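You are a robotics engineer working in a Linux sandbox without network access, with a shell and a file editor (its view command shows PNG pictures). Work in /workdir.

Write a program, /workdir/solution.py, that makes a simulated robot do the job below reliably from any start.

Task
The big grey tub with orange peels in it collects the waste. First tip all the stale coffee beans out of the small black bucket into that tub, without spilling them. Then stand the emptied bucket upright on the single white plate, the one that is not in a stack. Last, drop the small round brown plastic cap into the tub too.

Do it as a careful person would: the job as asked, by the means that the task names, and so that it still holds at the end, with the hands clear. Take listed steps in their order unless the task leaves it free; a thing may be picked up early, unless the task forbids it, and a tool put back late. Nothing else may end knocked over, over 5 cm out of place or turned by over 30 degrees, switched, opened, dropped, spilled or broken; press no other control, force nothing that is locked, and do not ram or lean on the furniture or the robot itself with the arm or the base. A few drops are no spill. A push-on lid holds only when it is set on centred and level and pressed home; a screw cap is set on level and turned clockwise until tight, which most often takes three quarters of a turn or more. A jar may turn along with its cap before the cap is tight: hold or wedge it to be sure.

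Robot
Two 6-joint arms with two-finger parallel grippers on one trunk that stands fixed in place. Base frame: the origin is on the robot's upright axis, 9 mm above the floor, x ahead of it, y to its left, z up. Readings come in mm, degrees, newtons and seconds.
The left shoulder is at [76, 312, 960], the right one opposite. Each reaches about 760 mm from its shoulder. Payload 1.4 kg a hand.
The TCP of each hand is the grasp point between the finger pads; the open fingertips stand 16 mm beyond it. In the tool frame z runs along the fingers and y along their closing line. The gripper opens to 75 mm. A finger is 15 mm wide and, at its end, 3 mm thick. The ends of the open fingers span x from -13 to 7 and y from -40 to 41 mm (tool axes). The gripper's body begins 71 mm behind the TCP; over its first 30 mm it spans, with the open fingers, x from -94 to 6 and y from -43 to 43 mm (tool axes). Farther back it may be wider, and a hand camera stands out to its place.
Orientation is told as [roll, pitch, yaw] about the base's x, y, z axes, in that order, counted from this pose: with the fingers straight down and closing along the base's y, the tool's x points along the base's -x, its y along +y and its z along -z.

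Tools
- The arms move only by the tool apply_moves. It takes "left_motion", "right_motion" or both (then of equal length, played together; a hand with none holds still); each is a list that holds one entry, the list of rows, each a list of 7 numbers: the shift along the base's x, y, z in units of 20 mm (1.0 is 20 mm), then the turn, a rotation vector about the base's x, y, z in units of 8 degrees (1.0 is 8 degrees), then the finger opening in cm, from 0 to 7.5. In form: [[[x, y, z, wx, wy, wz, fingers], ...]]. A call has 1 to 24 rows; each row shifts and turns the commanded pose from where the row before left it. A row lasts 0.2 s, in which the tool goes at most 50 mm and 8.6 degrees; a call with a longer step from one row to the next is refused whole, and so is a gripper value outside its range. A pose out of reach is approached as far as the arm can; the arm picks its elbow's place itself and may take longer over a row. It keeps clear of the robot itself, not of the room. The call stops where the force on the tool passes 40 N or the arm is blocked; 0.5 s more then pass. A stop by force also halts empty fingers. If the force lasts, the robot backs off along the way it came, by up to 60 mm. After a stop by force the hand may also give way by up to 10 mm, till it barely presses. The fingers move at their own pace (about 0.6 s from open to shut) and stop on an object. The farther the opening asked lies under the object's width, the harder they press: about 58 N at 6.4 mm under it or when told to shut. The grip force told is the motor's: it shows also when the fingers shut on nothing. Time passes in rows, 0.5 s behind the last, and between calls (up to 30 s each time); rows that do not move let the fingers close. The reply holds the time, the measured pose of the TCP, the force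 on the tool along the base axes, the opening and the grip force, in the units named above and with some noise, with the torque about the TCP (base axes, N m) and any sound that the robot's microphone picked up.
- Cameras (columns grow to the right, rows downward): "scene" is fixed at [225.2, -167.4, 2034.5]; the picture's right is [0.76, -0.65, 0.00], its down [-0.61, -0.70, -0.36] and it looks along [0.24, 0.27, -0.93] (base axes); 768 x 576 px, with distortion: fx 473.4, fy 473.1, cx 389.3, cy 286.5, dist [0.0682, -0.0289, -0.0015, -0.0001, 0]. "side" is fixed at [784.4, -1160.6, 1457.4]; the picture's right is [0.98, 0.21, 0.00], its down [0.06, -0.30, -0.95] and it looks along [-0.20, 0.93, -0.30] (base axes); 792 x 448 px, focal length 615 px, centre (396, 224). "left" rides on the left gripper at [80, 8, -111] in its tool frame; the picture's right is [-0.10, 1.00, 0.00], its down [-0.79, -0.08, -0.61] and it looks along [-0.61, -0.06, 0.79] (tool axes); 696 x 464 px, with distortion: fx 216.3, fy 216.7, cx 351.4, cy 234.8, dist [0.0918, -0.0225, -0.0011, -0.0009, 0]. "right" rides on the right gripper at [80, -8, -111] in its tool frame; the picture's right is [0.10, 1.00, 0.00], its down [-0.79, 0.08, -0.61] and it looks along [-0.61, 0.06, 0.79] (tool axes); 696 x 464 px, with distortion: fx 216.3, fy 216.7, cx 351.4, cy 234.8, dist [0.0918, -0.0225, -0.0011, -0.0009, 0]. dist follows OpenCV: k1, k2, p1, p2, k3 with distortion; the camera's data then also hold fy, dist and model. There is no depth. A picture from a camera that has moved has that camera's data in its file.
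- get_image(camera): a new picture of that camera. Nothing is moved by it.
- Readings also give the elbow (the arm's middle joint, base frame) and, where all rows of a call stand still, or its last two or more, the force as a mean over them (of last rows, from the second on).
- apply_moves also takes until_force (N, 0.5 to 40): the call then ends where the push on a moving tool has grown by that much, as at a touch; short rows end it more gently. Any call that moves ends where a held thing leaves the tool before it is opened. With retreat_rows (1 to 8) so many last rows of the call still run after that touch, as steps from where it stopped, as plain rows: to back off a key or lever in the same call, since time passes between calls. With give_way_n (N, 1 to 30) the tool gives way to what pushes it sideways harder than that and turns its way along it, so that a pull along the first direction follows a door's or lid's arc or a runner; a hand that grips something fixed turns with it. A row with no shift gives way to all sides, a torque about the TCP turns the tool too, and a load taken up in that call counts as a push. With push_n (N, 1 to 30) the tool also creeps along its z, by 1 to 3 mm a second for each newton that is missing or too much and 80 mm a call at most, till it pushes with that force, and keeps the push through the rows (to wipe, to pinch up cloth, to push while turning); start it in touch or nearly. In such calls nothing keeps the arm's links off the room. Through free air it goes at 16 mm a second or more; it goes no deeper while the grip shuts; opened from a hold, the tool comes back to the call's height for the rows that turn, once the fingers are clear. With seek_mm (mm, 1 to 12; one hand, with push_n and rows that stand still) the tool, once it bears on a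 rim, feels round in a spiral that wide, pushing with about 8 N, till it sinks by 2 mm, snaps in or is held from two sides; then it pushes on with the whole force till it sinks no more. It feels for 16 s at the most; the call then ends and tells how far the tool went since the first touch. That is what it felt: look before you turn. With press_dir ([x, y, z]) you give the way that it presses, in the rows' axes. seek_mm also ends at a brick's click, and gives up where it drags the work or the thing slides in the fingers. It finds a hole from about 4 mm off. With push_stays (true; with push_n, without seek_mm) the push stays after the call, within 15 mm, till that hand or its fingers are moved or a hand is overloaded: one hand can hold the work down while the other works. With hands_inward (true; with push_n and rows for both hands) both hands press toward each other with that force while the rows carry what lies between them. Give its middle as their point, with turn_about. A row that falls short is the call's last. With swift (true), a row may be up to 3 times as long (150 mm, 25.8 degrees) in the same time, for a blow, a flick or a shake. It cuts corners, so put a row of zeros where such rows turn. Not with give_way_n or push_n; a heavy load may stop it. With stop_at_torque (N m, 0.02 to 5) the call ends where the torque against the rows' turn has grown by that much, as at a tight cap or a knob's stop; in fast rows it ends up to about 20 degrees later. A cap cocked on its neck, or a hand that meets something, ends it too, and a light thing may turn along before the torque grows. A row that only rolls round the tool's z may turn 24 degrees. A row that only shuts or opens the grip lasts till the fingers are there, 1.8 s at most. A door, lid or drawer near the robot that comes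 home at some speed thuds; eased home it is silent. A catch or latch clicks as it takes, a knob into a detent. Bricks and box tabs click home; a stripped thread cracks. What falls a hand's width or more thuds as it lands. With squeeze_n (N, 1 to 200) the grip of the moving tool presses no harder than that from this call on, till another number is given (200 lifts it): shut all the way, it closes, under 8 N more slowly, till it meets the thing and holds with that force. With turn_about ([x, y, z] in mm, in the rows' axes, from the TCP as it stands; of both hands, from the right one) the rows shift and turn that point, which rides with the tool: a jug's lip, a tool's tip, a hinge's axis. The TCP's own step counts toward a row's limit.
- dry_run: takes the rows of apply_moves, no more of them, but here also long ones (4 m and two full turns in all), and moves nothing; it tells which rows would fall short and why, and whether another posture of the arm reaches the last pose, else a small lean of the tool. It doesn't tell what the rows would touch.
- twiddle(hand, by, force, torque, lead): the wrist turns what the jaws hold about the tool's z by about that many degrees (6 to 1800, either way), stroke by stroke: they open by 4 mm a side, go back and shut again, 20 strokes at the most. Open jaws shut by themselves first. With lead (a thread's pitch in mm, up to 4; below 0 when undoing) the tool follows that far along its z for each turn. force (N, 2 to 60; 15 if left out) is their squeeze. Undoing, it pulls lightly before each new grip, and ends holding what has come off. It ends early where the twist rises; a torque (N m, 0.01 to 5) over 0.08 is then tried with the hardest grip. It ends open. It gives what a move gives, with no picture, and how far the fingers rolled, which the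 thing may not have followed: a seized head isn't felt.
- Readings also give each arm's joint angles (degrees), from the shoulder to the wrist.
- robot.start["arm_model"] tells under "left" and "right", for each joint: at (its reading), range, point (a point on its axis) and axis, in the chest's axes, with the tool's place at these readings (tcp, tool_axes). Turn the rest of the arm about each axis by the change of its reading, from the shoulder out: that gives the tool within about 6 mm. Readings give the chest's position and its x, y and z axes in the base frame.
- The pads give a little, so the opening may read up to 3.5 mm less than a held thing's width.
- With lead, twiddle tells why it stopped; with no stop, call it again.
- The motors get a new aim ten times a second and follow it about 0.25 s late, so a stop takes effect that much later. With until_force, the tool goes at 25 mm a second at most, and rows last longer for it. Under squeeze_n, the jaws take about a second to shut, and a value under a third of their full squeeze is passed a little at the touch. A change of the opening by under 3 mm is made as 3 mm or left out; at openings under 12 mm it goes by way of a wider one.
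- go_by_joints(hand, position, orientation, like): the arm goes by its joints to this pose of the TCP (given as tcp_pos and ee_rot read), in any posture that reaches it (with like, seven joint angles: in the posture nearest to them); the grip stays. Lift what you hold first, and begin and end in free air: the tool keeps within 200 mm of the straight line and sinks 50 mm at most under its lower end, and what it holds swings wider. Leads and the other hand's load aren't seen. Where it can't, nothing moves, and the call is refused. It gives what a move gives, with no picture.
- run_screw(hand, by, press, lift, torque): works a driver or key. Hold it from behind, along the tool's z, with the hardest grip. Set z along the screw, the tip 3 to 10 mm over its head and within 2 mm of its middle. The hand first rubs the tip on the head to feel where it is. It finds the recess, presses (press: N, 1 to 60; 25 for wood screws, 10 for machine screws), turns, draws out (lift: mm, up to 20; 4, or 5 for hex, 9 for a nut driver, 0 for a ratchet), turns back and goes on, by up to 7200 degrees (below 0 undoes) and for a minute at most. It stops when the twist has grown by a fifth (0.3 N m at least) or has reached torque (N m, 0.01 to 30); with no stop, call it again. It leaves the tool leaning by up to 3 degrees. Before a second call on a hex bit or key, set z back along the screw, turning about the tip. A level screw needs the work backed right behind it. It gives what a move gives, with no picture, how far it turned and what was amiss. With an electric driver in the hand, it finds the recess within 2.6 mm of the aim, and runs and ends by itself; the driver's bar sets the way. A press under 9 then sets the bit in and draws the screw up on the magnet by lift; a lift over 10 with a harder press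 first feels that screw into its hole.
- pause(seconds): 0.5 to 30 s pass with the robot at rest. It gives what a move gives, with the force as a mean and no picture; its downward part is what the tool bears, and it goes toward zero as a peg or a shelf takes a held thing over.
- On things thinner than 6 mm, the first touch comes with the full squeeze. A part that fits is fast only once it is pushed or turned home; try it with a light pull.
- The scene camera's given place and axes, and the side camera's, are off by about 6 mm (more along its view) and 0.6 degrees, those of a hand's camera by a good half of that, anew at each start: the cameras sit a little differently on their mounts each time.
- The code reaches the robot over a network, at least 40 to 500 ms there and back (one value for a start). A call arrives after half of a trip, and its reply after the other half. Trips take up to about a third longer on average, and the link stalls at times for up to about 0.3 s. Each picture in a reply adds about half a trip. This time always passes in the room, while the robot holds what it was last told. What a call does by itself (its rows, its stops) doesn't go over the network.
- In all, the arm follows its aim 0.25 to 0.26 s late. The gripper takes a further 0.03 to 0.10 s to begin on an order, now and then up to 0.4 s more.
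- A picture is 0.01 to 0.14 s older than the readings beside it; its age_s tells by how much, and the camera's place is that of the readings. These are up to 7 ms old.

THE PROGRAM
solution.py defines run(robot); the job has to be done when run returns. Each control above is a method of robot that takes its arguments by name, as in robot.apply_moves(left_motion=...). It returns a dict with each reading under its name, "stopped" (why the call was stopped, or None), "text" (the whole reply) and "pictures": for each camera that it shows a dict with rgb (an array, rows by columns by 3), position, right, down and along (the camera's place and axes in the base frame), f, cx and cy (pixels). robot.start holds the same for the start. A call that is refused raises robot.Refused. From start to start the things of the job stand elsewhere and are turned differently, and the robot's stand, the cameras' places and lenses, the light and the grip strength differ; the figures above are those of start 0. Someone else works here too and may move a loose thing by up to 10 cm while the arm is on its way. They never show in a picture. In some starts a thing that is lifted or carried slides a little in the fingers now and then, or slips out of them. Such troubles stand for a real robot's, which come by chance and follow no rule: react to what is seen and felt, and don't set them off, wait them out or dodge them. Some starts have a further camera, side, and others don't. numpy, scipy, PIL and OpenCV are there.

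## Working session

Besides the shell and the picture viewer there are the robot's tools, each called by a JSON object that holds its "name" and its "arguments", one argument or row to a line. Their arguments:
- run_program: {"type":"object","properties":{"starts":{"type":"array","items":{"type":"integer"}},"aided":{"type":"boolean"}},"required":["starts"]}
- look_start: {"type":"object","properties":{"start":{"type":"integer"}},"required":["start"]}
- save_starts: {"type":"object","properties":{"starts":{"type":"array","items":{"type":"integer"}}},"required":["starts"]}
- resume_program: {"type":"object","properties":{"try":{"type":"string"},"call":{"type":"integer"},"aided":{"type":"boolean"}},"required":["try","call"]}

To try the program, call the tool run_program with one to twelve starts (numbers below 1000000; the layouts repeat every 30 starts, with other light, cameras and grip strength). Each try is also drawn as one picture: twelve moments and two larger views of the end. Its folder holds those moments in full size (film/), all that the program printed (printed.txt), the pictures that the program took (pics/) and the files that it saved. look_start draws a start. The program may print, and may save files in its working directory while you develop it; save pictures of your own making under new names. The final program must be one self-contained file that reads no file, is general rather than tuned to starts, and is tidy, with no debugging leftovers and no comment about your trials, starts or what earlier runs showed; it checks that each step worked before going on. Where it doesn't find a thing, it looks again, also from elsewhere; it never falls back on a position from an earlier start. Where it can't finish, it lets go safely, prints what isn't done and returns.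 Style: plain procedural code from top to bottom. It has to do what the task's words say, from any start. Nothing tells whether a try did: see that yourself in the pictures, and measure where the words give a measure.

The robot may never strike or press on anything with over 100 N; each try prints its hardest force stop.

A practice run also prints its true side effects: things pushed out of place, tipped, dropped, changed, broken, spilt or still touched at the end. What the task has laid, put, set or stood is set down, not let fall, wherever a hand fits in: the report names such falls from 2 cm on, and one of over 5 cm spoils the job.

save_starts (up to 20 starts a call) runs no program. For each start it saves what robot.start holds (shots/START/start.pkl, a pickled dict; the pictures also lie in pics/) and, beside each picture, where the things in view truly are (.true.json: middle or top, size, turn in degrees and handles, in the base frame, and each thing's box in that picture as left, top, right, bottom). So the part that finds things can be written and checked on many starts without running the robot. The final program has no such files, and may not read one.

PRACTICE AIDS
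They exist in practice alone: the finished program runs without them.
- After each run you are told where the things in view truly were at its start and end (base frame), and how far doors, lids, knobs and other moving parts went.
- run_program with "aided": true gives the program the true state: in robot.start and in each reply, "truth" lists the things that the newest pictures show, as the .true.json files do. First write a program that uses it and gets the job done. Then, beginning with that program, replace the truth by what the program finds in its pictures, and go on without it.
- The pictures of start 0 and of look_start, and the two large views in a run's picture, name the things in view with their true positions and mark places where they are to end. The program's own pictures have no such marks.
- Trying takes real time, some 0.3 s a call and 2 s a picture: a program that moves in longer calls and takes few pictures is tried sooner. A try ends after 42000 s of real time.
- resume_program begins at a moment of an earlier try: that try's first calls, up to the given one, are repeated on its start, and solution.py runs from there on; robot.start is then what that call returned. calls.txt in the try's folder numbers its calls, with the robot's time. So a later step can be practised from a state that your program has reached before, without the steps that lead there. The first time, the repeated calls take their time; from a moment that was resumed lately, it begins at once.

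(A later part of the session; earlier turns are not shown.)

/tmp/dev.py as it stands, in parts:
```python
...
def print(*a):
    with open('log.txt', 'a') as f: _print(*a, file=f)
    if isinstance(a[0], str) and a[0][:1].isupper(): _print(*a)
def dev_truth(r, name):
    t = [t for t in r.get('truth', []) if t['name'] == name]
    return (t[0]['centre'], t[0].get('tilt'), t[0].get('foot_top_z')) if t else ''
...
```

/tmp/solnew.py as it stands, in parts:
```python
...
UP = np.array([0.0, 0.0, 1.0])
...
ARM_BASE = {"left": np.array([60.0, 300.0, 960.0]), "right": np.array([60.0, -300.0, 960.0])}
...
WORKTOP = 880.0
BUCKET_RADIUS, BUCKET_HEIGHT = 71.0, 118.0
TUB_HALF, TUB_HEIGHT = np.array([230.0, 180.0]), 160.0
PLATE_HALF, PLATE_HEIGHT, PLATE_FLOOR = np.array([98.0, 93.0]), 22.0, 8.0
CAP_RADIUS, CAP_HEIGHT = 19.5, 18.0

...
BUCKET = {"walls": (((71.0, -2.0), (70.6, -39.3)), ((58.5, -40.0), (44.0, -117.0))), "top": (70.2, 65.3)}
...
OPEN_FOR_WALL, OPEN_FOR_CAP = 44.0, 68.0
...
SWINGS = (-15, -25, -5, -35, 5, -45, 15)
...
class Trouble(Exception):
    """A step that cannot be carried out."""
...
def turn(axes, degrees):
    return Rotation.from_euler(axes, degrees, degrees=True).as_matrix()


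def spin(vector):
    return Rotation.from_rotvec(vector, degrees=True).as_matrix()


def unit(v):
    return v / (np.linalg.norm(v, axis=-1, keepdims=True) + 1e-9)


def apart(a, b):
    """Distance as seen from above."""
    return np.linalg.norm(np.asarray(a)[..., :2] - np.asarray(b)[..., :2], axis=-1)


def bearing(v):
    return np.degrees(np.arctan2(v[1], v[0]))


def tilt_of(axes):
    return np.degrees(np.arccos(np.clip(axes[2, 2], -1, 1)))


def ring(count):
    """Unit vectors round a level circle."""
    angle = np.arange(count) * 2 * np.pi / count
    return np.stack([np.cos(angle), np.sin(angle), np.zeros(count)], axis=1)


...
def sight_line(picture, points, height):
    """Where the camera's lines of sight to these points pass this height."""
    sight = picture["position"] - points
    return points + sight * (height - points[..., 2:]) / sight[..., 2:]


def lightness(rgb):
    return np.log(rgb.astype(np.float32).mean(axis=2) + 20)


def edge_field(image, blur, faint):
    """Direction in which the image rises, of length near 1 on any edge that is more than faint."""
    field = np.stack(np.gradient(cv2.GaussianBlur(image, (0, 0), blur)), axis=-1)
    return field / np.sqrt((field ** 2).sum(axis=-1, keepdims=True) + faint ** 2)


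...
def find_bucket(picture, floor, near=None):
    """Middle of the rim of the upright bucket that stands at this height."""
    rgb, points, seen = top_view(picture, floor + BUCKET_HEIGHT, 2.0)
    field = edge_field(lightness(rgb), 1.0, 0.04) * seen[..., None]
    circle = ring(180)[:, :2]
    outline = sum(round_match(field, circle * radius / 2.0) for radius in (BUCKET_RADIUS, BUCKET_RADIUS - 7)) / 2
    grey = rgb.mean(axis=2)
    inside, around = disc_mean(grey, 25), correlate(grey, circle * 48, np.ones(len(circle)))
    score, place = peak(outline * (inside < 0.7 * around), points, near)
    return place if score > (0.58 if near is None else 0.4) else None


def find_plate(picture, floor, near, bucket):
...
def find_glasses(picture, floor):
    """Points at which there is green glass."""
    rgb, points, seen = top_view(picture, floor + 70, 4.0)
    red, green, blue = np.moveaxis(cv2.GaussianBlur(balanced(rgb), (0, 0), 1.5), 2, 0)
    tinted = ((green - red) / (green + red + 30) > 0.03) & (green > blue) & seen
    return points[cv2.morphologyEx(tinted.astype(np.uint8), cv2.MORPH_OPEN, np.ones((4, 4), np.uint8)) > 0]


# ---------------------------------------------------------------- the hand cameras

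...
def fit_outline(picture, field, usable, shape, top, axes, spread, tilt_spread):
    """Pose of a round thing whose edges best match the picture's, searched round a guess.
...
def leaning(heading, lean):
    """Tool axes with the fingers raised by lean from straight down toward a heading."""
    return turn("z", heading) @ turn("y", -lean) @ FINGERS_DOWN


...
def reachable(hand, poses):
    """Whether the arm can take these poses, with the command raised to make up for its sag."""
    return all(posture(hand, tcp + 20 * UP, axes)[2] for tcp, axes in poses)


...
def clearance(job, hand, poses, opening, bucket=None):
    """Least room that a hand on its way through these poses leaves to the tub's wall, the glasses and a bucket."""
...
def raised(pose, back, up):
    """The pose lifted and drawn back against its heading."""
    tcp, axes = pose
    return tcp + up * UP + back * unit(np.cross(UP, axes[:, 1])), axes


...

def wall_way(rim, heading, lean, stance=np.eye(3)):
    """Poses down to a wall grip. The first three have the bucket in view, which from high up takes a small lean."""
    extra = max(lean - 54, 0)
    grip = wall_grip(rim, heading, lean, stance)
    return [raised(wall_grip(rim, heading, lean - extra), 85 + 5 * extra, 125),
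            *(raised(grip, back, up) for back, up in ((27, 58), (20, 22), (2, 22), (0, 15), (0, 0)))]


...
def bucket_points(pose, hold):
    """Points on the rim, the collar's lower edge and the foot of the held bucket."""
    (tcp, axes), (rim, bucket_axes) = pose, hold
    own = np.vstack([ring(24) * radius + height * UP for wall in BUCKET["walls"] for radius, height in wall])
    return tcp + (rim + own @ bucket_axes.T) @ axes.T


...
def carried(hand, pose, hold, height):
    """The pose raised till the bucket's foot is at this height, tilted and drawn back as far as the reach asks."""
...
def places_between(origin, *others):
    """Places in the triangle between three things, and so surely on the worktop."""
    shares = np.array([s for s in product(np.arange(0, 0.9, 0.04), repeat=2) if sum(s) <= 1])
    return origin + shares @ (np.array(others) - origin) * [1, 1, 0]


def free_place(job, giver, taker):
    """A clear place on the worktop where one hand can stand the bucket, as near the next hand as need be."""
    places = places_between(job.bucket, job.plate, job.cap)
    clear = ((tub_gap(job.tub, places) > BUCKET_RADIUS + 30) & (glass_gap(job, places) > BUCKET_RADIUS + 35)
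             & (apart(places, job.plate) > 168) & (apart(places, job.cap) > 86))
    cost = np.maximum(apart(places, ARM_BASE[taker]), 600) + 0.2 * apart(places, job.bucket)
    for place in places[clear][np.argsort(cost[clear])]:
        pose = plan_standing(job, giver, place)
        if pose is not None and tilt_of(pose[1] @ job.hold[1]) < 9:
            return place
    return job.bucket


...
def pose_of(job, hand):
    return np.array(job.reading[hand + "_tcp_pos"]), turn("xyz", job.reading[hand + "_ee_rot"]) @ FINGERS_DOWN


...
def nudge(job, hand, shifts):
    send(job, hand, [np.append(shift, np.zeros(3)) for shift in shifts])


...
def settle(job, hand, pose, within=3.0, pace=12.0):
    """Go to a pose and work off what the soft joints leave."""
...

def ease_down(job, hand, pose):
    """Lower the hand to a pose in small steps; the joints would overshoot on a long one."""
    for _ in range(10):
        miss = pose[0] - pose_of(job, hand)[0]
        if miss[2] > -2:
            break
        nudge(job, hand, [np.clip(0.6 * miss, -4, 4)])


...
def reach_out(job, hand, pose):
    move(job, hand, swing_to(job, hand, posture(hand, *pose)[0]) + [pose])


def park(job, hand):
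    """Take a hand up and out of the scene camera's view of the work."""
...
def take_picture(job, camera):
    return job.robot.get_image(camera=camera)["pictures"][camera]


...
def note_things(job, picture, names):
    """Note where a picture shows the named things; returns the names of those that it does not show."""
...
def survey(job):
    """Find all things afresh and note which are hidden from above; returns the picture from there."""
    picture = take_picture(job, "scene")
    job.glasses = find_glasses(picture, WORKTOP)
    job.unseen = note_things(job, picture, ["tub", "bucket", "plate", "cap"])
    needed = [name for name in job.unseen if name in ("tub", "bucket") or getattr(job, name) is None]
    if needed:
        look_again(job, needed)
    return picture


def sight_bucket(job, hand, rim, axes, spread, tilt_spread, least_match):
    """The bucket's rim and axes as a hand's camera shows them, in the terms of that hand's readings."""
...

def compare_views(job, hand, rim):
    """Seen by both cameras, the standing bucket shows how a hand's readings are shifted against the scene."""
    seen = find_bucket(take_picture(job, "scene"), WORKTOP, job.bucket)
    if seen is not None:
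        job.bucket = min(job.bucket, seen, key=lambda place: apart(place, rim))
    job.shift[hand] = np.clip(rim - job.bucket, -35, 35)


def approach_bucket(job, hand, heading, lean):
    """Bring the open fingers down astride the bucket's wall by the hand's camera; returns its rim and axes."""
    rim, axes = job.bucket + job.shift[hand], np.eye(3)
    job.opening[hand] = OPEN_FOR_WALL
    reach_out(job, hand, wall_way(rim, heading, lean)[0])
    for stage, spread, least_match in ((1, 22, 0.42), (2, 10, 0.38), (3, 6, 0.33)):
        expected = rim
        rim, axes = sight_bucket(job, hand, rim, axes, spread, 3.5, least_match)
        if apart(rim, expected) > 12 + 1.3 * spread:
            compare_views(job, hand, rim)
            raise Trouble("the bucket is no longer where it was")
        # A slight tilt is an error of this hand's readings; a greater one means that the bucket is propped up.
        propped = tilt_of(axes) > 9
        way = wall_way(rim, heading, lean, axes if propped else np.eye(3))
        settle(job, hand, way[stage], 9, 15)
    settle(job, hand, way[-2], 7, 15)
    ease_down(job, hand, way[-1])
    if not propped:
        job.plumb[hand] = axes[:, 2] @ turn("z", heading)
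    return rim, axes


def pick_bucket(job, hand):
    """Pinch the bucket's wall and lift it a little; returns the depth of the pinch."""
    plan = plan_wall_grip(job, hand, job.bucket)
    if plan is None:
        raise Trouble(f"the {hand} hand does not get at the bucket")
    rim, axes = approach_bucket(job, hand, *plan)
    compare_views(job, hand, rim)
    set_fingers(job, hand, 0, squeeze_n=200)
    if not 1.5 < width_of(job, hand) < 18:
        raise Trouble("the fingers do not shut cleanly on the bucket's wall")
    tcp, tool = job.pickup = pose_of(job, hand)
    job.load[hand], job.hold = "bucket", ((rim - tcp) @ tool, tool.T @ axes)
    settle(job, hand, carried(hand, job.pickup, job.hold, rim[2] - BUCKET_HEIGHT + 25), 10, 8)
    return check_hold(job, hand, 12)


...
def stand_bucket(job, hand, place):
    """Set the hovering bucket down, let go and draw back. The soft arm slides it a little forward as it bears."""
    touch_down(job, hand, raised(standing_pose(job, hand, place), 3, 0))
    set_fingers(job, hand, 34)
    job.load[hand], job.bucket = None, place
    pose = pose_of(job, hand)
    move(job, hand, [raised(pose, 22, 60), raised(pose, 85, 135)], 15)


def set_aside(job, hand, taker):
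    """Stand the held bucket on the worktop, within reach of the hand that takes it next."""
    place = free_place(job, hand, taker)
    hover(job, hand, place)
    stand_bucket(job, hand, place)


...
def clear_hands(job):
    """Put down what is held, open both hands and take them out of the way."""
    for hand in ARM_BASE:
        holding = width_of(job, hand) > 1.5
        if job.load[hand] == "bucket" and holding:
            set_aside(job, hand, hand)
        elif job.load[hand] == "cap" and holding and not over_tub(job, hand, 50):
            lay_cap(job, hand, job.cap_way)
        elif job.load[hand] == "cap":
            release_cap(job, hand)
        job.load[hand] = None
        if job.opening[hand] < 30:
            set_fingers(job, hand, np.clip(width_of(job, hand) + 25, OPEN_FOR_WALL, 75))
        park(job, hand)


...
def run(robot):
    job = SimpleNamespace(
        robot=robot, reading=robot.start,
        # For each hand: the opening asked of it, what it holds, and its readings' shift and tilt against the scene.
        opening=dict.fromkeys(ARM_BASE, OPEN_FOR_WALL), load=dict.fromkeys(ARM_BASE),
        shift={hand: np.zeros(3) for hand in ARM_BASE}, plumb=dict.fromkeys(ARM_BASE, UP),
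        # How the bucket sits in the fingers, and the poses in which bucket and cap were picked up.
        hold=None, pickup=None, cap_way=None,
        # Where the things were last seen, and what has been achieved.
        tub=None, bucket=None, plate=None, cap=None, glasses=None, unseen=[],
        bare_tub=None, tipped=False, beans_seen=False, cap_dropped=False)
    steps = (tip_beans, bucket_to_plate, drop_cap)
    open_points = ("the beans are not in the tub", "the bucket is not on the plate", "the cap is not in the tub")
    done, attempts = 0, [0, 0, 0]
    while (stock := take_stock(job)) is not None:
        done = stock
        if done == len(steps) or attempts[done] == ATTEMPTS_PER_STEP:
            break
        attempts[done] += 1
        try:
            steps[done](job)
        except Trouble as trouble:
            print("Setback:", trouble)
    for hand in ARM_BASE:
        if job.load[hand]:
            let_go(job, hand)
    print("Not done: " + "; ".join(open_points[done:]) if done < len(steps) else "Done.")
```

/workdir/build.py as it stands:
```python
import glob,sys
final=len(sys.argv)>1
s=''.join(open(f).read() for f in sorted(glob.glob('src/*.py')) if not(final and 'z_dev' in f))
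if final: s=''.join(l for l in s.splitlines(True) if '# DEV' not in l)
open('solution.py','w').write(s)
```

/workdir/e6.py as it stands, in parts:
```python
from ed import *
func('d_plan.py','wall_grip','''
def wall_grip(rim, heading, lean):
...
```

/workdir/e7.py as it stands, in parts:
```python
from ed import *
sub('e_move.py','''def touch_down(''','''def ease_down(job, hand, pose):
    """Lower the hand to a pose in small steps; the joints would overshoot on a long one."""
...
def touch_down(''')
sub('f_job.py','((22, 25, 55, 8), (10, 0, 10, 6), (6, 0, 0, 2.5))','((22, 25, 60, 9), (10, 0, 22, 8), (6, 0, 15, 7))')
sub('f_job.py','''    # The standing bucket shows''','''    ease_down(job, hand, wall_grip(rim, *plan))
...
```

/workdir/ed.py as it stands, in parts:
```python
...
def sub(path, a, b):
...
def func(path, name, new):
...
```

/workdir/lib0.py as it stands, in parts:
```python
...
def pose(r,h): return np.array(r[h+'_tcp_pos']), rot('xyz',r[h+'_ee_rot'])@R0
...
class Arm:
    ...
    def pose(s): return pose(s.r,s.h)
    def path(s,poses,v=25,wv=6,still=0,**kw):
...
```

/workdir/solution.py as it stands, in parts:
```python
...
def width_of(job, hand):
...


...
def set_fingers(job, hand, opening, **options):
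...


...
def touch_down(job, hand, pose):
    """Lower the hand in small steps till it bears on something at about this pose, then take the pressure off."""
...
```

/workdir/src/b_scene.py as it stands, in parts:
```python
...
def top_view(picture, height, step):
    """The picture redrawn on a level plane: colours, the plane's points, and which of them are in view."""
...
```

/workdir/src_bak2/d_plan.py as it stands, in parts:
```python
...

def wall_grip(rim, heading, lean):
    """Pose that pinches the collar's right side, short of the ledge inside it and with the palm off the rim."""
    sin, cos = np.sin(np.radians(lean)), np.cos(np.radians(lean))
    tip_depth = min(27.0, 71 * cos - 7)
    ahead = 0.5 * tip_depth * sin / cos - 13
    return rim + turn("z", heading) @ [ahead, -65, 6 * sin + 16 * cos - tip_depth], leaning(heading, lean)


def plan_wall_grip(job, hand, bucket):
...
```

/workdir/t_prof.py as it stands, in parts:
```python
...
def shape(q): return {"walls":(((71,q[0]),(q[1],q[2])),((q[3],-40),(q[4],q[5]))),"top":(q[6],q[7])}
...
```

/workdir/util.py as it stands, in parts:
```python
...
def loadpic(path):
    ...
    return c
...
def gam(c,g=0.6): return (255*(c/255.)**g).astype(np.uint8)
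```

View /workdir/v/in40.jpg

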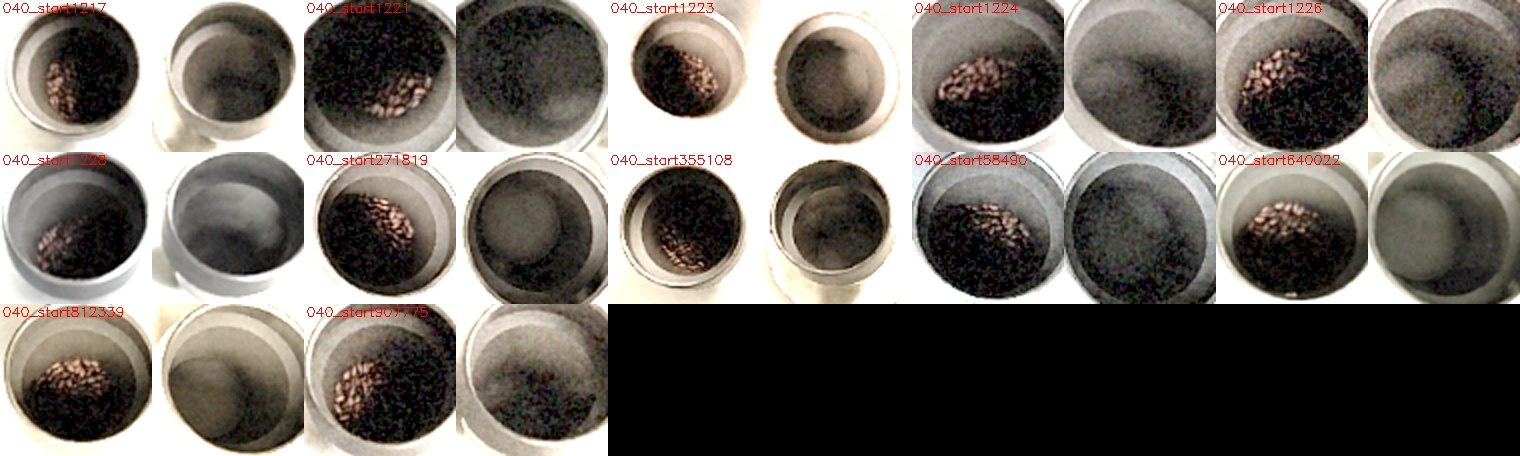

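View /workdir/v/a.jpg

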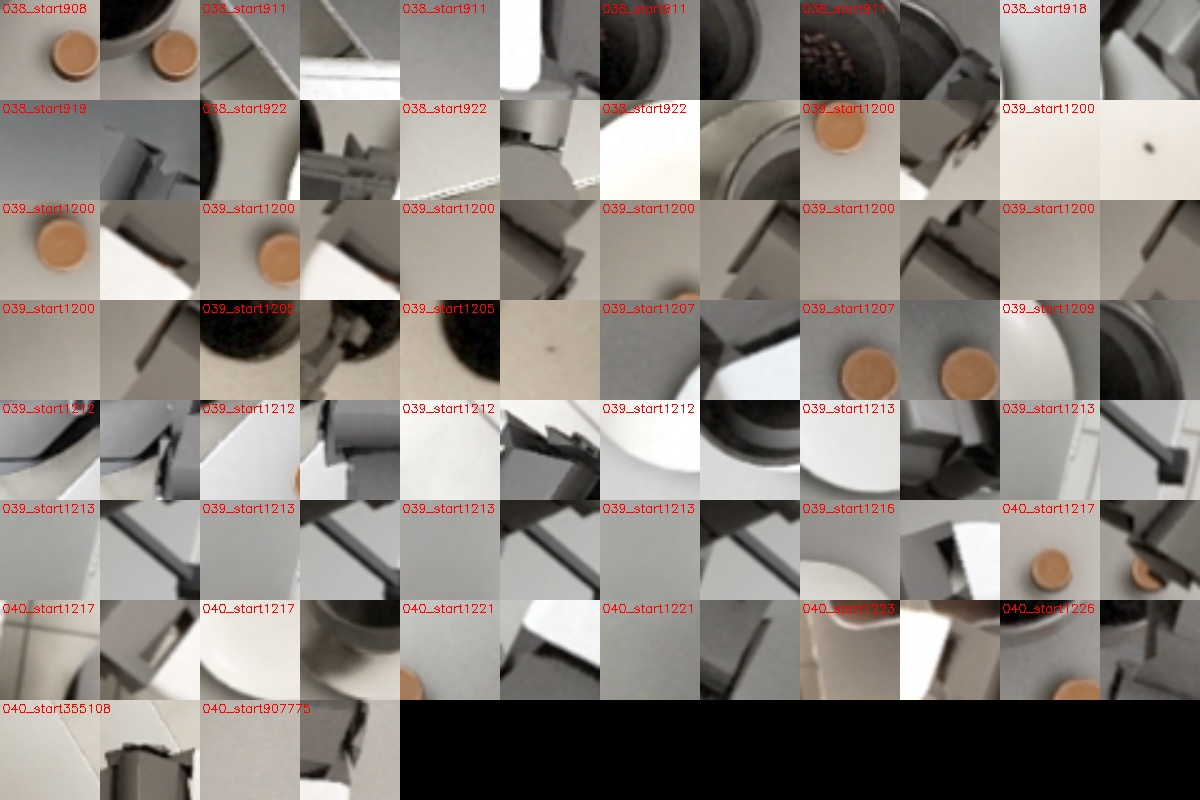

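```bash
cd /workdir && python3 - <<'E'
import glob,sys
from util import *
LOG=[]
exec(open('src/a_head.py').read());exec(open('src/b_scene.py').read())
T=[]
for d in ('runs/035_start731009','runs/024_start232','runs/036_start22'):
    f=sorted(glob.glob(d+'/pics/*_scene.png'))[-1];print(f)
    c=loadpic(f);rgb,pts,seen=top_view(c,940.,1.5)
    im=rgb[int(130/1.5):int(730/1.5),int(150/1.5):int(900/1.5)][::-1,::-1,::-1]
    T.append(gam(np.ascontiguousarray(im),.7))
cv2.imwrite('v/a.jpg',np.hstack(T))
E
for d in 035_start731009 024_start232 036_start22; do grep "pic scene" runs/$d/log.txt | tail -1; done; cat hack_far.txt
```

```text
runs/035_start731009/pics/182_scene.png
runs/024_start232/pics/087_scene.png
runs/036_start22/pics/114_scene.png
  pic scene ([594.0, -37.0, 943.0], 75, [838.0, 1048.0]) ([506.0, 96.0, 894.0], 0, [885.0, 903.0])
  pic scene ([676.0, -39.0, 930.0], 75, [825.0, 1035.0]) ([542.0, -13.0, 881.0], 0, [872.0, 890.0])
  pic scene ([536.0, 72.0, 944.0], 75, [839.0, 1050.0]) ([542.0, -13.0, 895.0], 0, [886.0, 904.0])

_fetch_bucket = fetch_bucket
def fetch_bucket(job, hand):
    if 'moved' not in SEEN:
        SEEN.add('moved')
        least = lambda p: min(((plan_wall_grip(job, h, p) or (0, 90))[1], h) for h in ARM_BASE)
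        h = least(job.bucket)[1]
        pick_bucket(job, h)
        c = [job.bucket + [dx, dy, 0] for dx in range(0, 101, 6) for dy in (0, -20, -40)]
        c = [p for p in c if tub_gap(job.tub, p) > 80 and glass_gap(job, p) > 80 and plan_standing(job, h, p) is not None]
        place = max(c, key=lambda p: least(p)[0] % 90)
        print('Test place', place, least(place))
        hover(job, h, place); stand_bucket(job, h, place); park(job, h); survey(job)
    return _fetch_bucket(job, hand)
```

View /workdir/v/a.jpg

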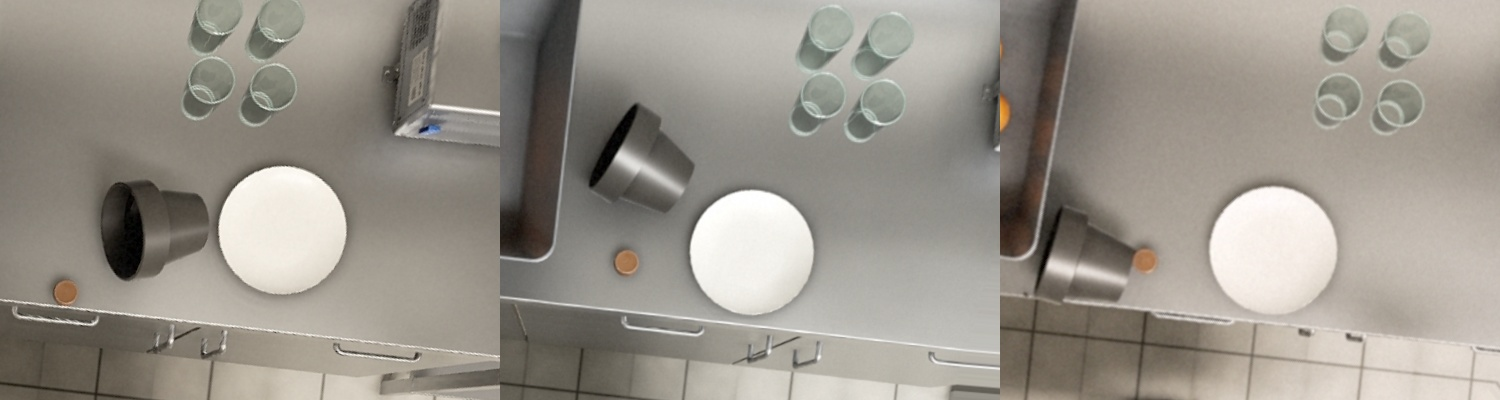

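```bash
cd /workdir && cat > t_fallen.py <<'E'
import glob,sys,time
sys.path.insert(0,'/tmp')
from solnew import *
from util import loadpic,gam
np.set_printoptions(precision=1,suppress=True)
def find_fallen(picture,floor,near):
    field=edge_field(lightness(picture["rgb"]),0.8,0.03)
    usable=np.ones(field.shape[:2],bool)
    rim=np.append(near[:2],floor+73)
    fits=[fit_outline(picture,field,usable,BUCKET,rim,turn("yz",[75,yaw]),50,10) for yaw in range(0,360,30)]
    print([round(float(f[2]),2) for f in fits])
    return max(fits,key=lambda f:f[2])
T=[]
for d,near in (('runs/035_start731009',[600,-120]),('runs/024_start232',[665,-13]),('runs/036_start22',[620,0]),('runs/038_start918',[600,-90]),('runs/039_start1205',[520,-200])):
    f=sorted(glob.glob(d+'/pics/*_scene.png'))[-1]
    c=loadpic(f);t=time.time();rim,axes,m=find_fallen(c,880.,np.array(near,float))
    r2=sight_line(c,rim,953.)
    print(d,rim,r2,'middle',r2-59*axes[:,2],round(tilt_of(axes)),round(bearing(axes[:,2])),round(m,2),'%.1f s'%(time.time()-t))
E
OMP_NUM_THREADS=1 python3 t_fallen.py
```

```text
[0.24, 0.29, 0.69, 0.69, 0.7, 0.69, 0.35, 0.35, 0.33, 0.37, 0.28, 0.24]
runs/035_start731009 [570.7  23.1 976.8] [576.4  19.3 953. ] middle [587.7 -36.3 937. ] 74 101 0.7 8.9 s
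[0.18, 0.64, 0.64, 0.64, 0.22, 0.32, 0.32, 0.26, 0.47, 0.33, 0.28, 0.27]
runs/024_start232 [714.1  28.8 927.6] [703.8  30.3 953. ] middle [678.9 -20.4 936. ] 73 64 0.64 8.8 s
[0.43, 0.52, 0.57, 0.44, 0.19, 0.42, 0.43, 0.35, 0.33, 0.23, 0.35, 0.35]
runs/036_start22 [550.1 126.  949.4] [549.7 125.3 953. ] middle [532.9  71.1 937.1] 74 73 0.57 9.5 s
[0.53, 0.73, 0.29, 0.29, 0.29, 0.28, 0.29, 0.33, 0.25, 0.29, 0.3, 0.3]
runs/038_start918 [ 452.6 -348.4  919.1] [ 459.5 -342.4  953. ] middle [ 443.3 -360.5  899.3] 24 48 0.73 9.4 s
[0.67, 0.69, 0.74, 0.72, 0.74, 0.74, 0.7, 0.59, 0.63, 0.36, 0.36, 0.71]
runs/039_start1205 [ 506.4 -293.9  947.4] [ 506.2 -292.8  953. ] middle [ 534.8 -308.9  904. ] 34 151 0.74 9.2 s
```

```bash
cd /workdir && python3 - <<'E'
from ed import *
sub('a_head.py','''BUCKET_RADIUS, BUCKET_HEIGHT = 71.0, 118.0
''','''BUCKET_RADIUS, BUCKET_HEIGHT = 71.0, 118.0
# The tilt of the bucket when it lies on its side, and the height of its rim's middle then.
FALLEN_TILT, FALLEN_HEIGHT = 75.0, 73.0
''')
s=open('src/c_hand.py').read()
s+='''

def find_fallen_bucket(picture, near):
    """Middle of the rim and axes of the bucket, if it lies on its side about there."""
    field = edge_field(lightness(picture["rgb"]), 0.8, 0.03)
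    usable = np.ones(field.shape[:2], bool)
    guess = np.append(near[:2], WORKTOP + FALLEN_HEIGHT)
    fits = [fit_outline(picture, field, usable, BUCKET, guess, stance, 50, 10) for stance in spin(FALLEN_TILT * ring(9))]
    rim, axes, match = max(fits, key=lambda fit: fit[2])
    print("fallen", rim, tilt_of(axes), bearing(axes[:, 2]), match)  # DEV
    if match < 0.48 or abs(tilt_of(axes) - FALLEN_TILT) > 16:
        return None
    return sight_line(picture, rim, guess[2]), spin(tilt_of(axes) * unit(np.cross(UP, axes[:, 2])))
'''
s=s.replace("- the hand cameras","- fitting outlines in space")
open('src/c_hand.py','w').write(s)
func('d_plan.py','wall_grip','''
def wall_grip(rim, heading, lean):
    """Pose that pinches the collar's right side, short of the ledge inside it and with the palm off the rim."""
    sin, cos = np.sin(np.radians(lean)), np.cos(np.radians(lean))
    tip_depth = min(27.0, 71 * cos - 7)
    offset = [0.5 * tip_depth * sin / cos - 13, -65, 6 * sin + 16 * cos - tip_depth]
    return rim + turn("z", heading) @ offset, leaning(heading, lean)
''')
func('d_plan.py','wall_way','''
def is_fallen(stance):
    return tilt_of(stance) > 45


def wall_way(rim, stance, heading, lean):
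    """Poses down to a wall grip. The first three have the bucket in view, which from high up takes a small lean."""
    grip = wall_grip(rim, heading, lean)
    way = [raised(grip, back, up) for back, up in ((27, 58), (20, 22), (2, 22), (0, 15), (0, 0))]
    way = [(rim + stance @ (tcp - rim), stance @ axes) for tcp, axes in way]
    if is_fallen(stance):
        return [raised(way[0], 0, 95)] + way
    extra = max(lean - 54, 0)
    return [raised(wall_grip(rim, heading, lean - extra), 85 + 5 * extra, 125)] + way
''')
func('d_plan.py','plan_wall_grip','''
def plan_wall_grip(job, hand):
    """Heading and least lean with which a hand gets at the bucket, or at a fallen one's upper wall; else None."""
    rim = job.bucket + job.shift[hand]
    leans = (54, 57, 60, 63, 66, 69, 72, 75) if hand == "left" else (45, 50, 54, 57, 60, 63, 66, 69, 72, 75)
    headings = bearing(rim - ARM_BASE[hand]) + np.array(SWINGS)
    if is_fallen(job.stance):
        leans, headings = (54, 45, 60, 36, 66, 72), bearing(job.stance[:, 2]) - np.array([75, 65, 85, 55, 45, 35])
    for room, lean, heading in product((22, 10, 0), leans, headings):
        way = wall_way(rim, job.stance, heading, lean)
        if reachable(hand, way) and clearance(job, hand, way, OPEN_FOR_WALL) > room:
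            return heading, lean
    return None
''')
sub('d_plan.py','''    places = places_between(job.bucket, job.plate, job.cap)
''','''    home = np.append((job.bucket - job.stance[:, 2] * BUCKET_HEIGHT / 2)[:2], WORKTOP + BUCKET_HEIGHT)
    places = places_between(home, job.plate, job.cap)
''')
sub('d_plan.py','0.2 * apart(places, job.bucket)','0.2 * apart(places, home)')
sub('d_plan.py','''            return place
    return job.bucket
''','''            return place
    return home
''')
func('e_move.py','ease_down','''
def ease_in(job, hand, pose, direction):
    """Advance the hand to a pose in small steps; the joints would overshoot on a long one."""
    for _ in range(10):
        miss = pose[0] - pose_of(job, hand)[0]
        print("   ease", -miss)  # DEV
        if miss @ direction < 2:
            break
        nudge(job, hand, [np.clip(0.6 * miss, -4, 4)])
''')
sub('e_move.py','''    job.unseen = note_things(job, picture, ["tub", "bucket", "plate", "cap"])
''','''    job.unseen, job.stance = note_things(job, picture, ["tub", "bucket", "plate", "cap"]), np.eye(3)
    if "bucket" in job.unseen and job.bucket is not None and (fallen := find_fallen_bucket(picture, job.bucket)):
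        job.bucket, job.stance = fallen
        job.unseen.remove("bucket")
''')
func('f_job.py','compare_views','''
def compare_views(job, hand, rim):
    """Seen by both cameras, the resting bucket shows how a hand's readings are shifted against the scene."""
    seen = find_bucket(take_picture(job, "scene"), WORKTOP, job.bucket)
    print("again", seen, job.bucket, LOG[-1], rim - job.bucket)  # DEV
    if seen is not None and not is_fallen(job.stance):
        job.bucket = min(job.bucket, seen, key=lambda place: apart(place, rim))
    job.shift[hand] = np.clip(rim - job.bucket, -35, 35)
''')
func('f_job.py','approach_bucket','''
def approach_bucket(job, hand, heading, lean):
    """Bring the open fingers astride the bucket's wall by the hand's camera; returns its rim and axes."""
    rim, axes = job.bucket + job.shift[hand], job.stance
    job.opening[hand] = OPEN_FOR_WALL
    reach_out(job, hand, wall_way(rim, axes, heading, lean)[0])
    for stage, spread, least_match in ((1, 22, 0.42), (2, 10, 0.38), (3, 6, 0.33)):
        expected = rim
        rim, axes = sight_bucket(job, hand, rim, axes, spread, 3.5, least_match)
        if apart(rim, expected) > 12 + 1.3 * spread:
            compare_views(job, hand, rim)
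            raise Trouble("the bucket is no longer where it was")
        # A slight tilt is an error of this hand's readings; a greater one is the bucket's own.
        tilted = tilt_of(axes) > 9
        stance = axes if tilted else np.eye(3)
        way = wall_way(rim, stance, heading, lean)
        settle(job, hand, way[stage], 9, 15)
    settle(job, hand, way[-2], 7, 15)
    ease_in(job, hand, way[-1], -stance[:, 2])
    if not tilted:
        job.plumb[hand] = axes[:, 2] @ turn("z", heading)
    return rim, axes
''')
sub('f_job.py','plan = plan_wall_grip(job, hand, job.bucket)','plan = plan_wall_grip(job, hand)')
sub('f_job.py','''    settle(job, hand, carried(hand, job.pickup, job.hold, rim[2] - BUCKET_HEIGHT + 25), 10, 8)
''','''    ground = bucket_points(job.pickup, job.hold)[:, 2].min()
    settle(job, hand, carried(hand, job.pickup, job.hold, ground + 27), 10, 8)
''')
sub('f_job.py','''    job.load[hand], job.bucket = None, place
''','''    job.load[hand], job.bucket, job.stance = None, place, np.eye(3)
''')
func('f_job.py','fetch_bucket','''
def fetch_bucket(job, hand):
    """Pick up the bucket; where it has fallen over or is too far off for a deep pinch, it is first stood nearby."""
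    other = "right" if hand == "left" else "left"
    lean, other_lean = ((plan_wall_grip(job, h) or (0, 90))[1] for h in (hand, other))
    bringer = other if other_lean < lean - 5 else hand
    if is_fallen(job.stance) or lean > (64 if bringer == other else 67):
        pick_bucket(job, bringer)
        set_aside(job, bringer, hand)
        park(job, bringer)
        survey(job)
    if is_fallen(job.stance):
        raise Trouble("the bucket lies on its side")
    return pick_bucket(job, hand)
''')
sub('f_job.py','''            set_aside(job, hand, hand)
''','''            set_aside(job, hand, hand)
        elif job.load[hand] == "bucket":
            lost_at = bucket_points(pose_of(job, hand), job.hold).mean(axis=0) - job.shift[hand]
            job.bucket = np.append(lost_at[:2], WORKTOP + BUCKET_HEIGHT)
''')
sub('f_job.py','tub=None, bucket=None, plate=None','tub=None, bucket=None, stance=np.eye(3), plate=None')
E
python3 build.py final && cp solution.py /tmp/solnew.py && awk 'length>120' solution.py; cat > t_fcov.py <<'E'
import json,glob,pickle,sys,time
sys.path.insert(0,'/tmp')
from solnew import *
from multiprocessing import Pool
def one(s):
    T={t['name']:t for f in glob.glob(f'shots/{s}/pics/*.true.json') for t in json.load(open(f))['things']}
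    d=pickle.load(open(f'shots/{s}/start.pkl','rb'));sh=np.array([4,0,6.])
    P=lambda n,h:np.array([*T[n]['centre'][:2],880.+h])
    job=SimpleNamespace(shift={h:sh for h in ARM_BASE},tub=dict(rim=P('bussing tub',160),yaw=T['bussing tub']['yaw']),plate=P('breakfast plate',22),cap=P('lid',13),glasses=find_glasses(d['pictures']['scene'],880.))
    out=[]
    for yaw in range(0,200,15):
        job.stance=turn('z',yaw)@turn('y',75)@turn('z',-yaw)
        job.bucket=P('table bin',58)+[0,float(sys.argv[1]),0]+59*job.stance[:,2]
        out.append([plan_wall_grip(job,h) is not None for h in ARM_BASE])
    return out
if __name__=='__main__':
    R=np.array(Pool(2).map(one,list(range(0,30))))
    print(list(range(0,200,15)));print(R.sum(0).T,R.any(2).sum(0))
E
for dy in 0 -30 -70; do OMP_NUM_THREADS=1 python3 t_fcov.py $dy; done
```

```text
    fits = [fit_outline(picture, field, usable, BUCKET, guess, stance, 50, 10) for stance in spin(FALLEN_TILT * ring(9))]
[0, 15, 30, 45, 60, 75, 90, 105, 120, 135, 150, 165, 180, 195]
[[ 0  0  0  0  0  0  1  1  6 17 19  2  0  0]
 [ 0  0  0  0  0  0  0  1  6 17 30 30 30 30]] [ 0  0  0  0  0  0  1  1  6 18 30 30 30 30]
[0, 15, 30, 45, 60, 75, 90, 105, 120, 135, 150, 165, 180, 195]
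[[ 0  0  0  0  2  2  2  5 13 27 19  0  0  0]
 [ 0  0  0  0  0  0  1  5 12 29 30 30 30 30]] [ 0  0  0  0  2  2  2  5 13 30 30 30 30 30]
[0, 15, 30, 45, 60, 75, 90, 105, 120, 135, 150, 165, 180, 195]
[[ 0  0  0  0  1  5  9 16 29 30 13  0  0  0]
 [ 0  0  0  0  0  1  4 14 27 30 30 30 30 29]] [ 0  0  0  0  1  5  9 16 29 30 30 30 30 29]
```

```bash
cd /workdir && cp -r src src_wallfallen && tail -22 runs/024_start232/calls.txt | tr '\n' ';'; grep -n "Setback\|pic scene" runs/024_start232/log.txt | head -12 | cut -c1-150; grep -n get_image runs/024_start232/calls.txt | head -20 | tr '\n' ';'; echo; grep -n -A6 "Setback" runs/024_start232/log.txt | head -9 | cut -c1-120;  grep -n -A6 "Setback" runs/035_start731009/log.txt | head -9 | cut -c1-120; grep get_image runs/035_start731009/calls.txt | awk '$2>168' | head -3
```

```text
51 113.5 s apply_moves;52 114.0 s get_image;53 117.6 s get_image;54 121.8 s apply_moves;55 122.1 s get_image;56 125.8 s apply_moves;57 130.7 s apply_moves;58 130.8 s get_image;59 136.9 s apply_moves;60 137.0 s get_image;61 140.7 s get_image;62 144.9 s apply_moves;63 145.0 s get_image;64 148.9 s apply_moves;65 153.7 s apply_moves;66 153.8 s get_image;67 159.9 s apply_moves;68 160.0 s get_image;69 163.6 s get_image;70 167.8 s apply_moves;71 167.9 s get_image;72 171.7 s apply_moves;5:  pic scene ([665.0, -13.0, 931.0], 0, [872.0, 990.0]) ([542.0, -13.0, 881.0], 0, [872.0, 890.0])
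33:  pic scene ([665.0, -13.0, 931.0], 0, [872.0, 990.0]) ([542.0, -13.0, 881.0], 0, [872.0, 890.0])
44:Setback: stopped in row 10 (left hand): the held thing left the tool; the commanded pose is now the measured one
47:  pic scene ([676.0, -39.0, 930.0], 75, [825.0, 1035.0]) ([542.0, -13.0, 881.0], 0, [872.0, 890.0])
52:  pic scene ([676.0, -39.0, 930.0], 75, [825.0, 1035.0]) ([542.0, -13.0, 881.0], 0, [872.0, 890.0])
65:Setback: the left hand does not see the bucket where it should be
67:  pic scene ([676.0, -39.0, 930.0], 75, [825.0, 1035.0]) ([542.0, -13.0, 881.0], 0, [872.0, 890.0])
72:  pic scene ([676.0, -39.0, 930.0], 75, [825.0, 1035.0]) ([542.0, -13.0, 881.0], 0, [872.0, 890.0])
85:Setback: the left hand does not see the bucket where it should be
87:  pic scene ([676.0, -39.0, 930.0], 75, [825.0, 1035.0]) ([542.0, -13.0, 881.0], 0, [872.0, 890.0])
92:  pic scene ([676.0, -39.0, 930.0], 75, [825.0, 1035.0]) ([542.0, -13.0, 881.0], 0, [872.0, 890.0])
99:Setback: the left hand does not get at the bucket
5:5 12.6 s get_image;8:8 23.4 s get_image;10:10 26.5 s get_image;12:12 29.0 s get_image;22:22 38.3 s get_image;26:26 42.4 s get_image;31:31 54.6 s get_image;32:32 58.3 s get_image;34:34 62.6 s get_image;37:37 71.5 s get_image;39:39 78.3 s get_image;40:40 81.8 s get_image;42:42 86.1 s get_image;45:45 95.1 s get_image;47:47 101.6 s get_image;48:48 105.3 s get_image;50:50 109.6 s get_image;52:52 114.0 s get_image;53:53 117.6 s get_image;55:55 122.1 s get_image;
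44:Setback: stopped in row 10 (left hand): the held thing left the tool; the commanded pose is now the measured one
45-  fingers left 44.0 44.2 0.1 [ 623.5  -71.4 1208.9]
46-  mv 54.5 left [ 239.4  513.2 1158.6] err [-0.6 -1.3 -1.4] [ 0.1  0.4 -0.1] F [-1.8, -0.8, -4.6] w 44.2 [-50 -21  89 
47-  pic scene ([676.0, -39.0, 930.0], 75, [825.0, 1035.0]) ([542.0, -13.0, 881.0], 0, [872.0, 890.0])
48-found tub {'rim': array([ 761.,  269., 1040.]), 'yaw': np.float64(-6.0)} [('fit', 0.67), ('tub', 0.75)]
49-found bucket None [('tub', 0.75), ('bucket', 0.37)]
50-found plate [ 560. -188.  902.] [('bucket', 0.37), ('plate', 0.96)]
--
65:Setback: the left hand does not see the bucket where it should be
99:Setback: stopped in row 11 (right hand): the held thing left the tool; the commanded pose is now the measured one
100-  fingers right 44.0 43.5 0.0 [ 602.2 -205.7 1081. ]
101-  mv 173.8 right [ 578.2 -208.2 1118.9] err [ 3.2 -2.  -7.4] [-0.2  0.7  0.1] F [-0.4, -1.1, -3.5] w 43.5 [ 13  26  
102-  mv 178.7 right [ 237.4 -511.  1168.5] err [-2.6  3.5  8.5] [-0.7 -0.5  0.4] F [1.7, 0.2, -0.9] w 43.5 [-50 -21  88
103-  pic scene ([594.0, -37.0, 943.0], 75, [838.0, 1048.0]) ([506.0, 96.0, 894.0], 0, [885.0, 903.0])
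104-found tub {'rim': array([ 746.,  398., 1040.]), 'yaw': np.float64(-3.0)} [('fit', 0.64), ('tub', 0.79)]
105-found bucket None [('tub', 0.79), ('bucket', 0.57)]
--
126:Setback: the bucket is not to be seen
96 178.8 s get_image
97 182.3 s get_image
99 187.1 s get_image
```

```bash
cd /workdir && cat > hack_axial.txt <<'E'


def collar_grip(rim, axis, lean):
    axes = spin((tilt_of(np.outer(axis, UP)) - 90) * unit(np.cross(UP, axis))) @ leaning(bearing(axis) - 90, lean)
    return rim - 20 * axis - 67 * axes[:, 0], axes


def tip_beans(job):
    hand = 'left'
    def shot(tag):
        for c in ('scene', hand):
            take_picture(job, c)
        print('Test', tag, dev_truth(job.last, 'table bin'), width_of(job, hand), pose_of(job, hand)[0])
    rim, axes = job.bucket + job.shift[hand], job.stance
    for lean in range(45, 81, 5):
        g = collar_grip(rim, axes[:, 2], lean)
        way = [raised(g, 85, 110), raised(g, 30, 45), g]
        print('Plan', lean, [reachable(hand, [w]) for w in way], clearance(job, hand, way, 75))
        if reachable(hand, way): break
    job.opening[hand] = 75
    reach_out(job, hand, raised(collar_grip(rim, axes[:, 2], 54), 130, 110))
    for spread, back, up in ((22, 40, 50), (10, 25, 25), (6, 0, 25)):
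        rim, axes = sight_bucket(job, hand, rim, axes, spread, 3.5, 0.3)
        g = collar_grip(rim, axes[:, 2], lean)
        settle(job, hand, raised(g, back, up), 6)
    touch_down(job, hand, g)
    shot('down')
    set_fingers(job, hand, 0, squeeze_n=200)
    shot('shut')
    tcp, tool = pose_of(job, hand)
    job.hold = ((rim - tcp) @ tool, tool.T @ axes)
    ground = bucket_points((tcp, tool), job.hold)[:, 2].min()
    for share in (0, .33, .66, 1):
        t = turn('z', -25 * share) @ spin(-share * tilt_of(axes) * unit(np.cross(UP, axes[:, 2]))) @ tool
        pts = bucket_points((tcp, t), job.hold)
        d = bucket_points((tcp, tool), job.hold).mean(axis=0) - pts.mean(axis=0); d[2] = ground + 25 - pts[:, 2].min()
        print('Reach', reachable(hand, [(tcp + d, t)]))
        settle(job, hand, (tcp + d, t), 8)
        shot(share)
    raise SystemError


_survey = survey
def survey(job):
    if job.bucket is None: job.bucket = np.array([650., -20, 998])
    return _survey(job)
E
python3 build.py && cat hack_axial.txt >> solution.py
```

```text
(no output)
```

{"name": "resume_program", "arguments": {
  "try": "024_start232",
  "call": 30,
  "aided": true
}}

```text
start 232: the program crashed; ended at 99 s after 36 calls; force stops 0; side effects: table bin is still touched; picture: runs/041_start232/film.png
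truly, at the start (base frame, mm): table bin middle [665.0, -13.0, 931.0], turned 173.0 degrees; bussing tub middle [754.0, 254.0, 952.0], turned 173.0 degrees; breakfast plate middle [556.0, -211.0, 883.0], turned 64.0 degrees; lid middle [542.0, -13.0, 881.0], turned 83.0 degrees; clean bench third drawer middle [644.0, -109.0, 739.0], slid to 0.0 (shut 0.0, open 350.0); squeezed orange peel middle [661.0, 275.0, 890.0], turned -107.0 degrees; juice glass middle [773.0, -299.0, 916.0], turned 83.0 degrees; water-spotted glass middle [763.0, -389.0, 916.0], turned 83.0 degrees; clean bench fourth drawer middle [581.0, -656.0, 739.0], slid to 0.0 (shut 0.0, open 350.0); clean bench second drawer middle [708.0, 437.0, 739.0], slid to 0.0 (shut 0.0, open 350.0)
truly, at the end (base frame, mm): table bin middle [686.0, -21.0, 945.0], turned 150.0 degrees; bussing tub middle [755.0, 255.0, 952.0], turned 173.0 degrees; breakfast plate middle [556.0, -211.0, 883.0], turned 64.0 degrees; lid middle [542.0, -13.0, 881.0], turned 83.0 degrees; clean bench third drawer middle [644.0, -109.0, 739.0], slid to 0.0 (shut 0.0, open 350.0); juice glass middle [773.0, -299.0, 916.0], turned 83.0 degrees; water-spotted glass middle [873.0, -311.0, 916.0], turned 83.0 degrees; squeezed orange peel middle [752.0, 235.0, 890.0], turned -147.0 degrees; water-spotted glass middle [763.0, -389.0, 916.0], turned 83.0 degrees; squeezed orange peel middle [661.0, 276.0, 890.0], turned -107.0 degrees; water-spotted glass middle [862.0, -400.0, 916.0], turned 83.0 degrees; squeezed orange peel middle [850.0, 254.0, 890.0], turned 173.0 degrees
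truly, parts that move: clean bench third drawer slides from 0 (shut) to 350 (open) mm: 0 at the start, 0 to 0 on the way, 0 at the end; clean bench fourth drawer slides from 0 (shut) to 350 (open) mm: 0 at the start, 0 to 0 on the way, 0 at the end; clean bench second drawer slides from 0 (shut) to 350 (open) mm: 0 at the start, 0 to 0 on the way, 0 at the end
Plan 45 [False, False, False] 21.79666648780008
Plan 50 [False, False, False] 16.037786394936575
Plan 55 [False, False, False] 10.932558747494994
Plan 60 [False, False, False] 7.056958785829011
Plan 65 [False, False, False] 0.6538821051859713
Plan 70 [True, False, False] -2.841297816846918
Plan 75 [True, True, True] -8.625244475413638
Test down ([676.0, -38.0, 930.0], 75, [825.0, 1035.0]) 75.0 [ 704.9  -26.9 1001.9]
Test shut ([677.0, -36.0, 930.0], 75, [824.0, 1035.0]) 40.0 [ 704.6  -26.6 1004.4]
Reach False
Test 0 ([671.0, -32.0, 950.0], 74, [843.0, 1057.0]) 39.8 [ 701.   -23.9 1024.2]
Reach True
Test 0.33 ([678.0, -32.0, 956.0], 50, [846.0, 1065.0]) 39.8 [ 688.   -55.6 1034.7]
Reach True
Test 0.66 ([684.0, -25.0, 963.0], 26, [869.0, 1057.0]) 39.8 [ 669.6  -70.7 1031.7]
Reach True
Test 1 ([686.0, -21.0, 945.0], 0, [885.0, 1005.0]) 39.8 [646.7 -79.7 987.8]
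Traceback (most recent call last):
  File "solution.py", line 1158, in run
    steps[done](job)
    ~~~~~~~~~~~^^^^^
  File "solution.py", line 1244, in tip_beans
    raise SystemError
SystemError
```

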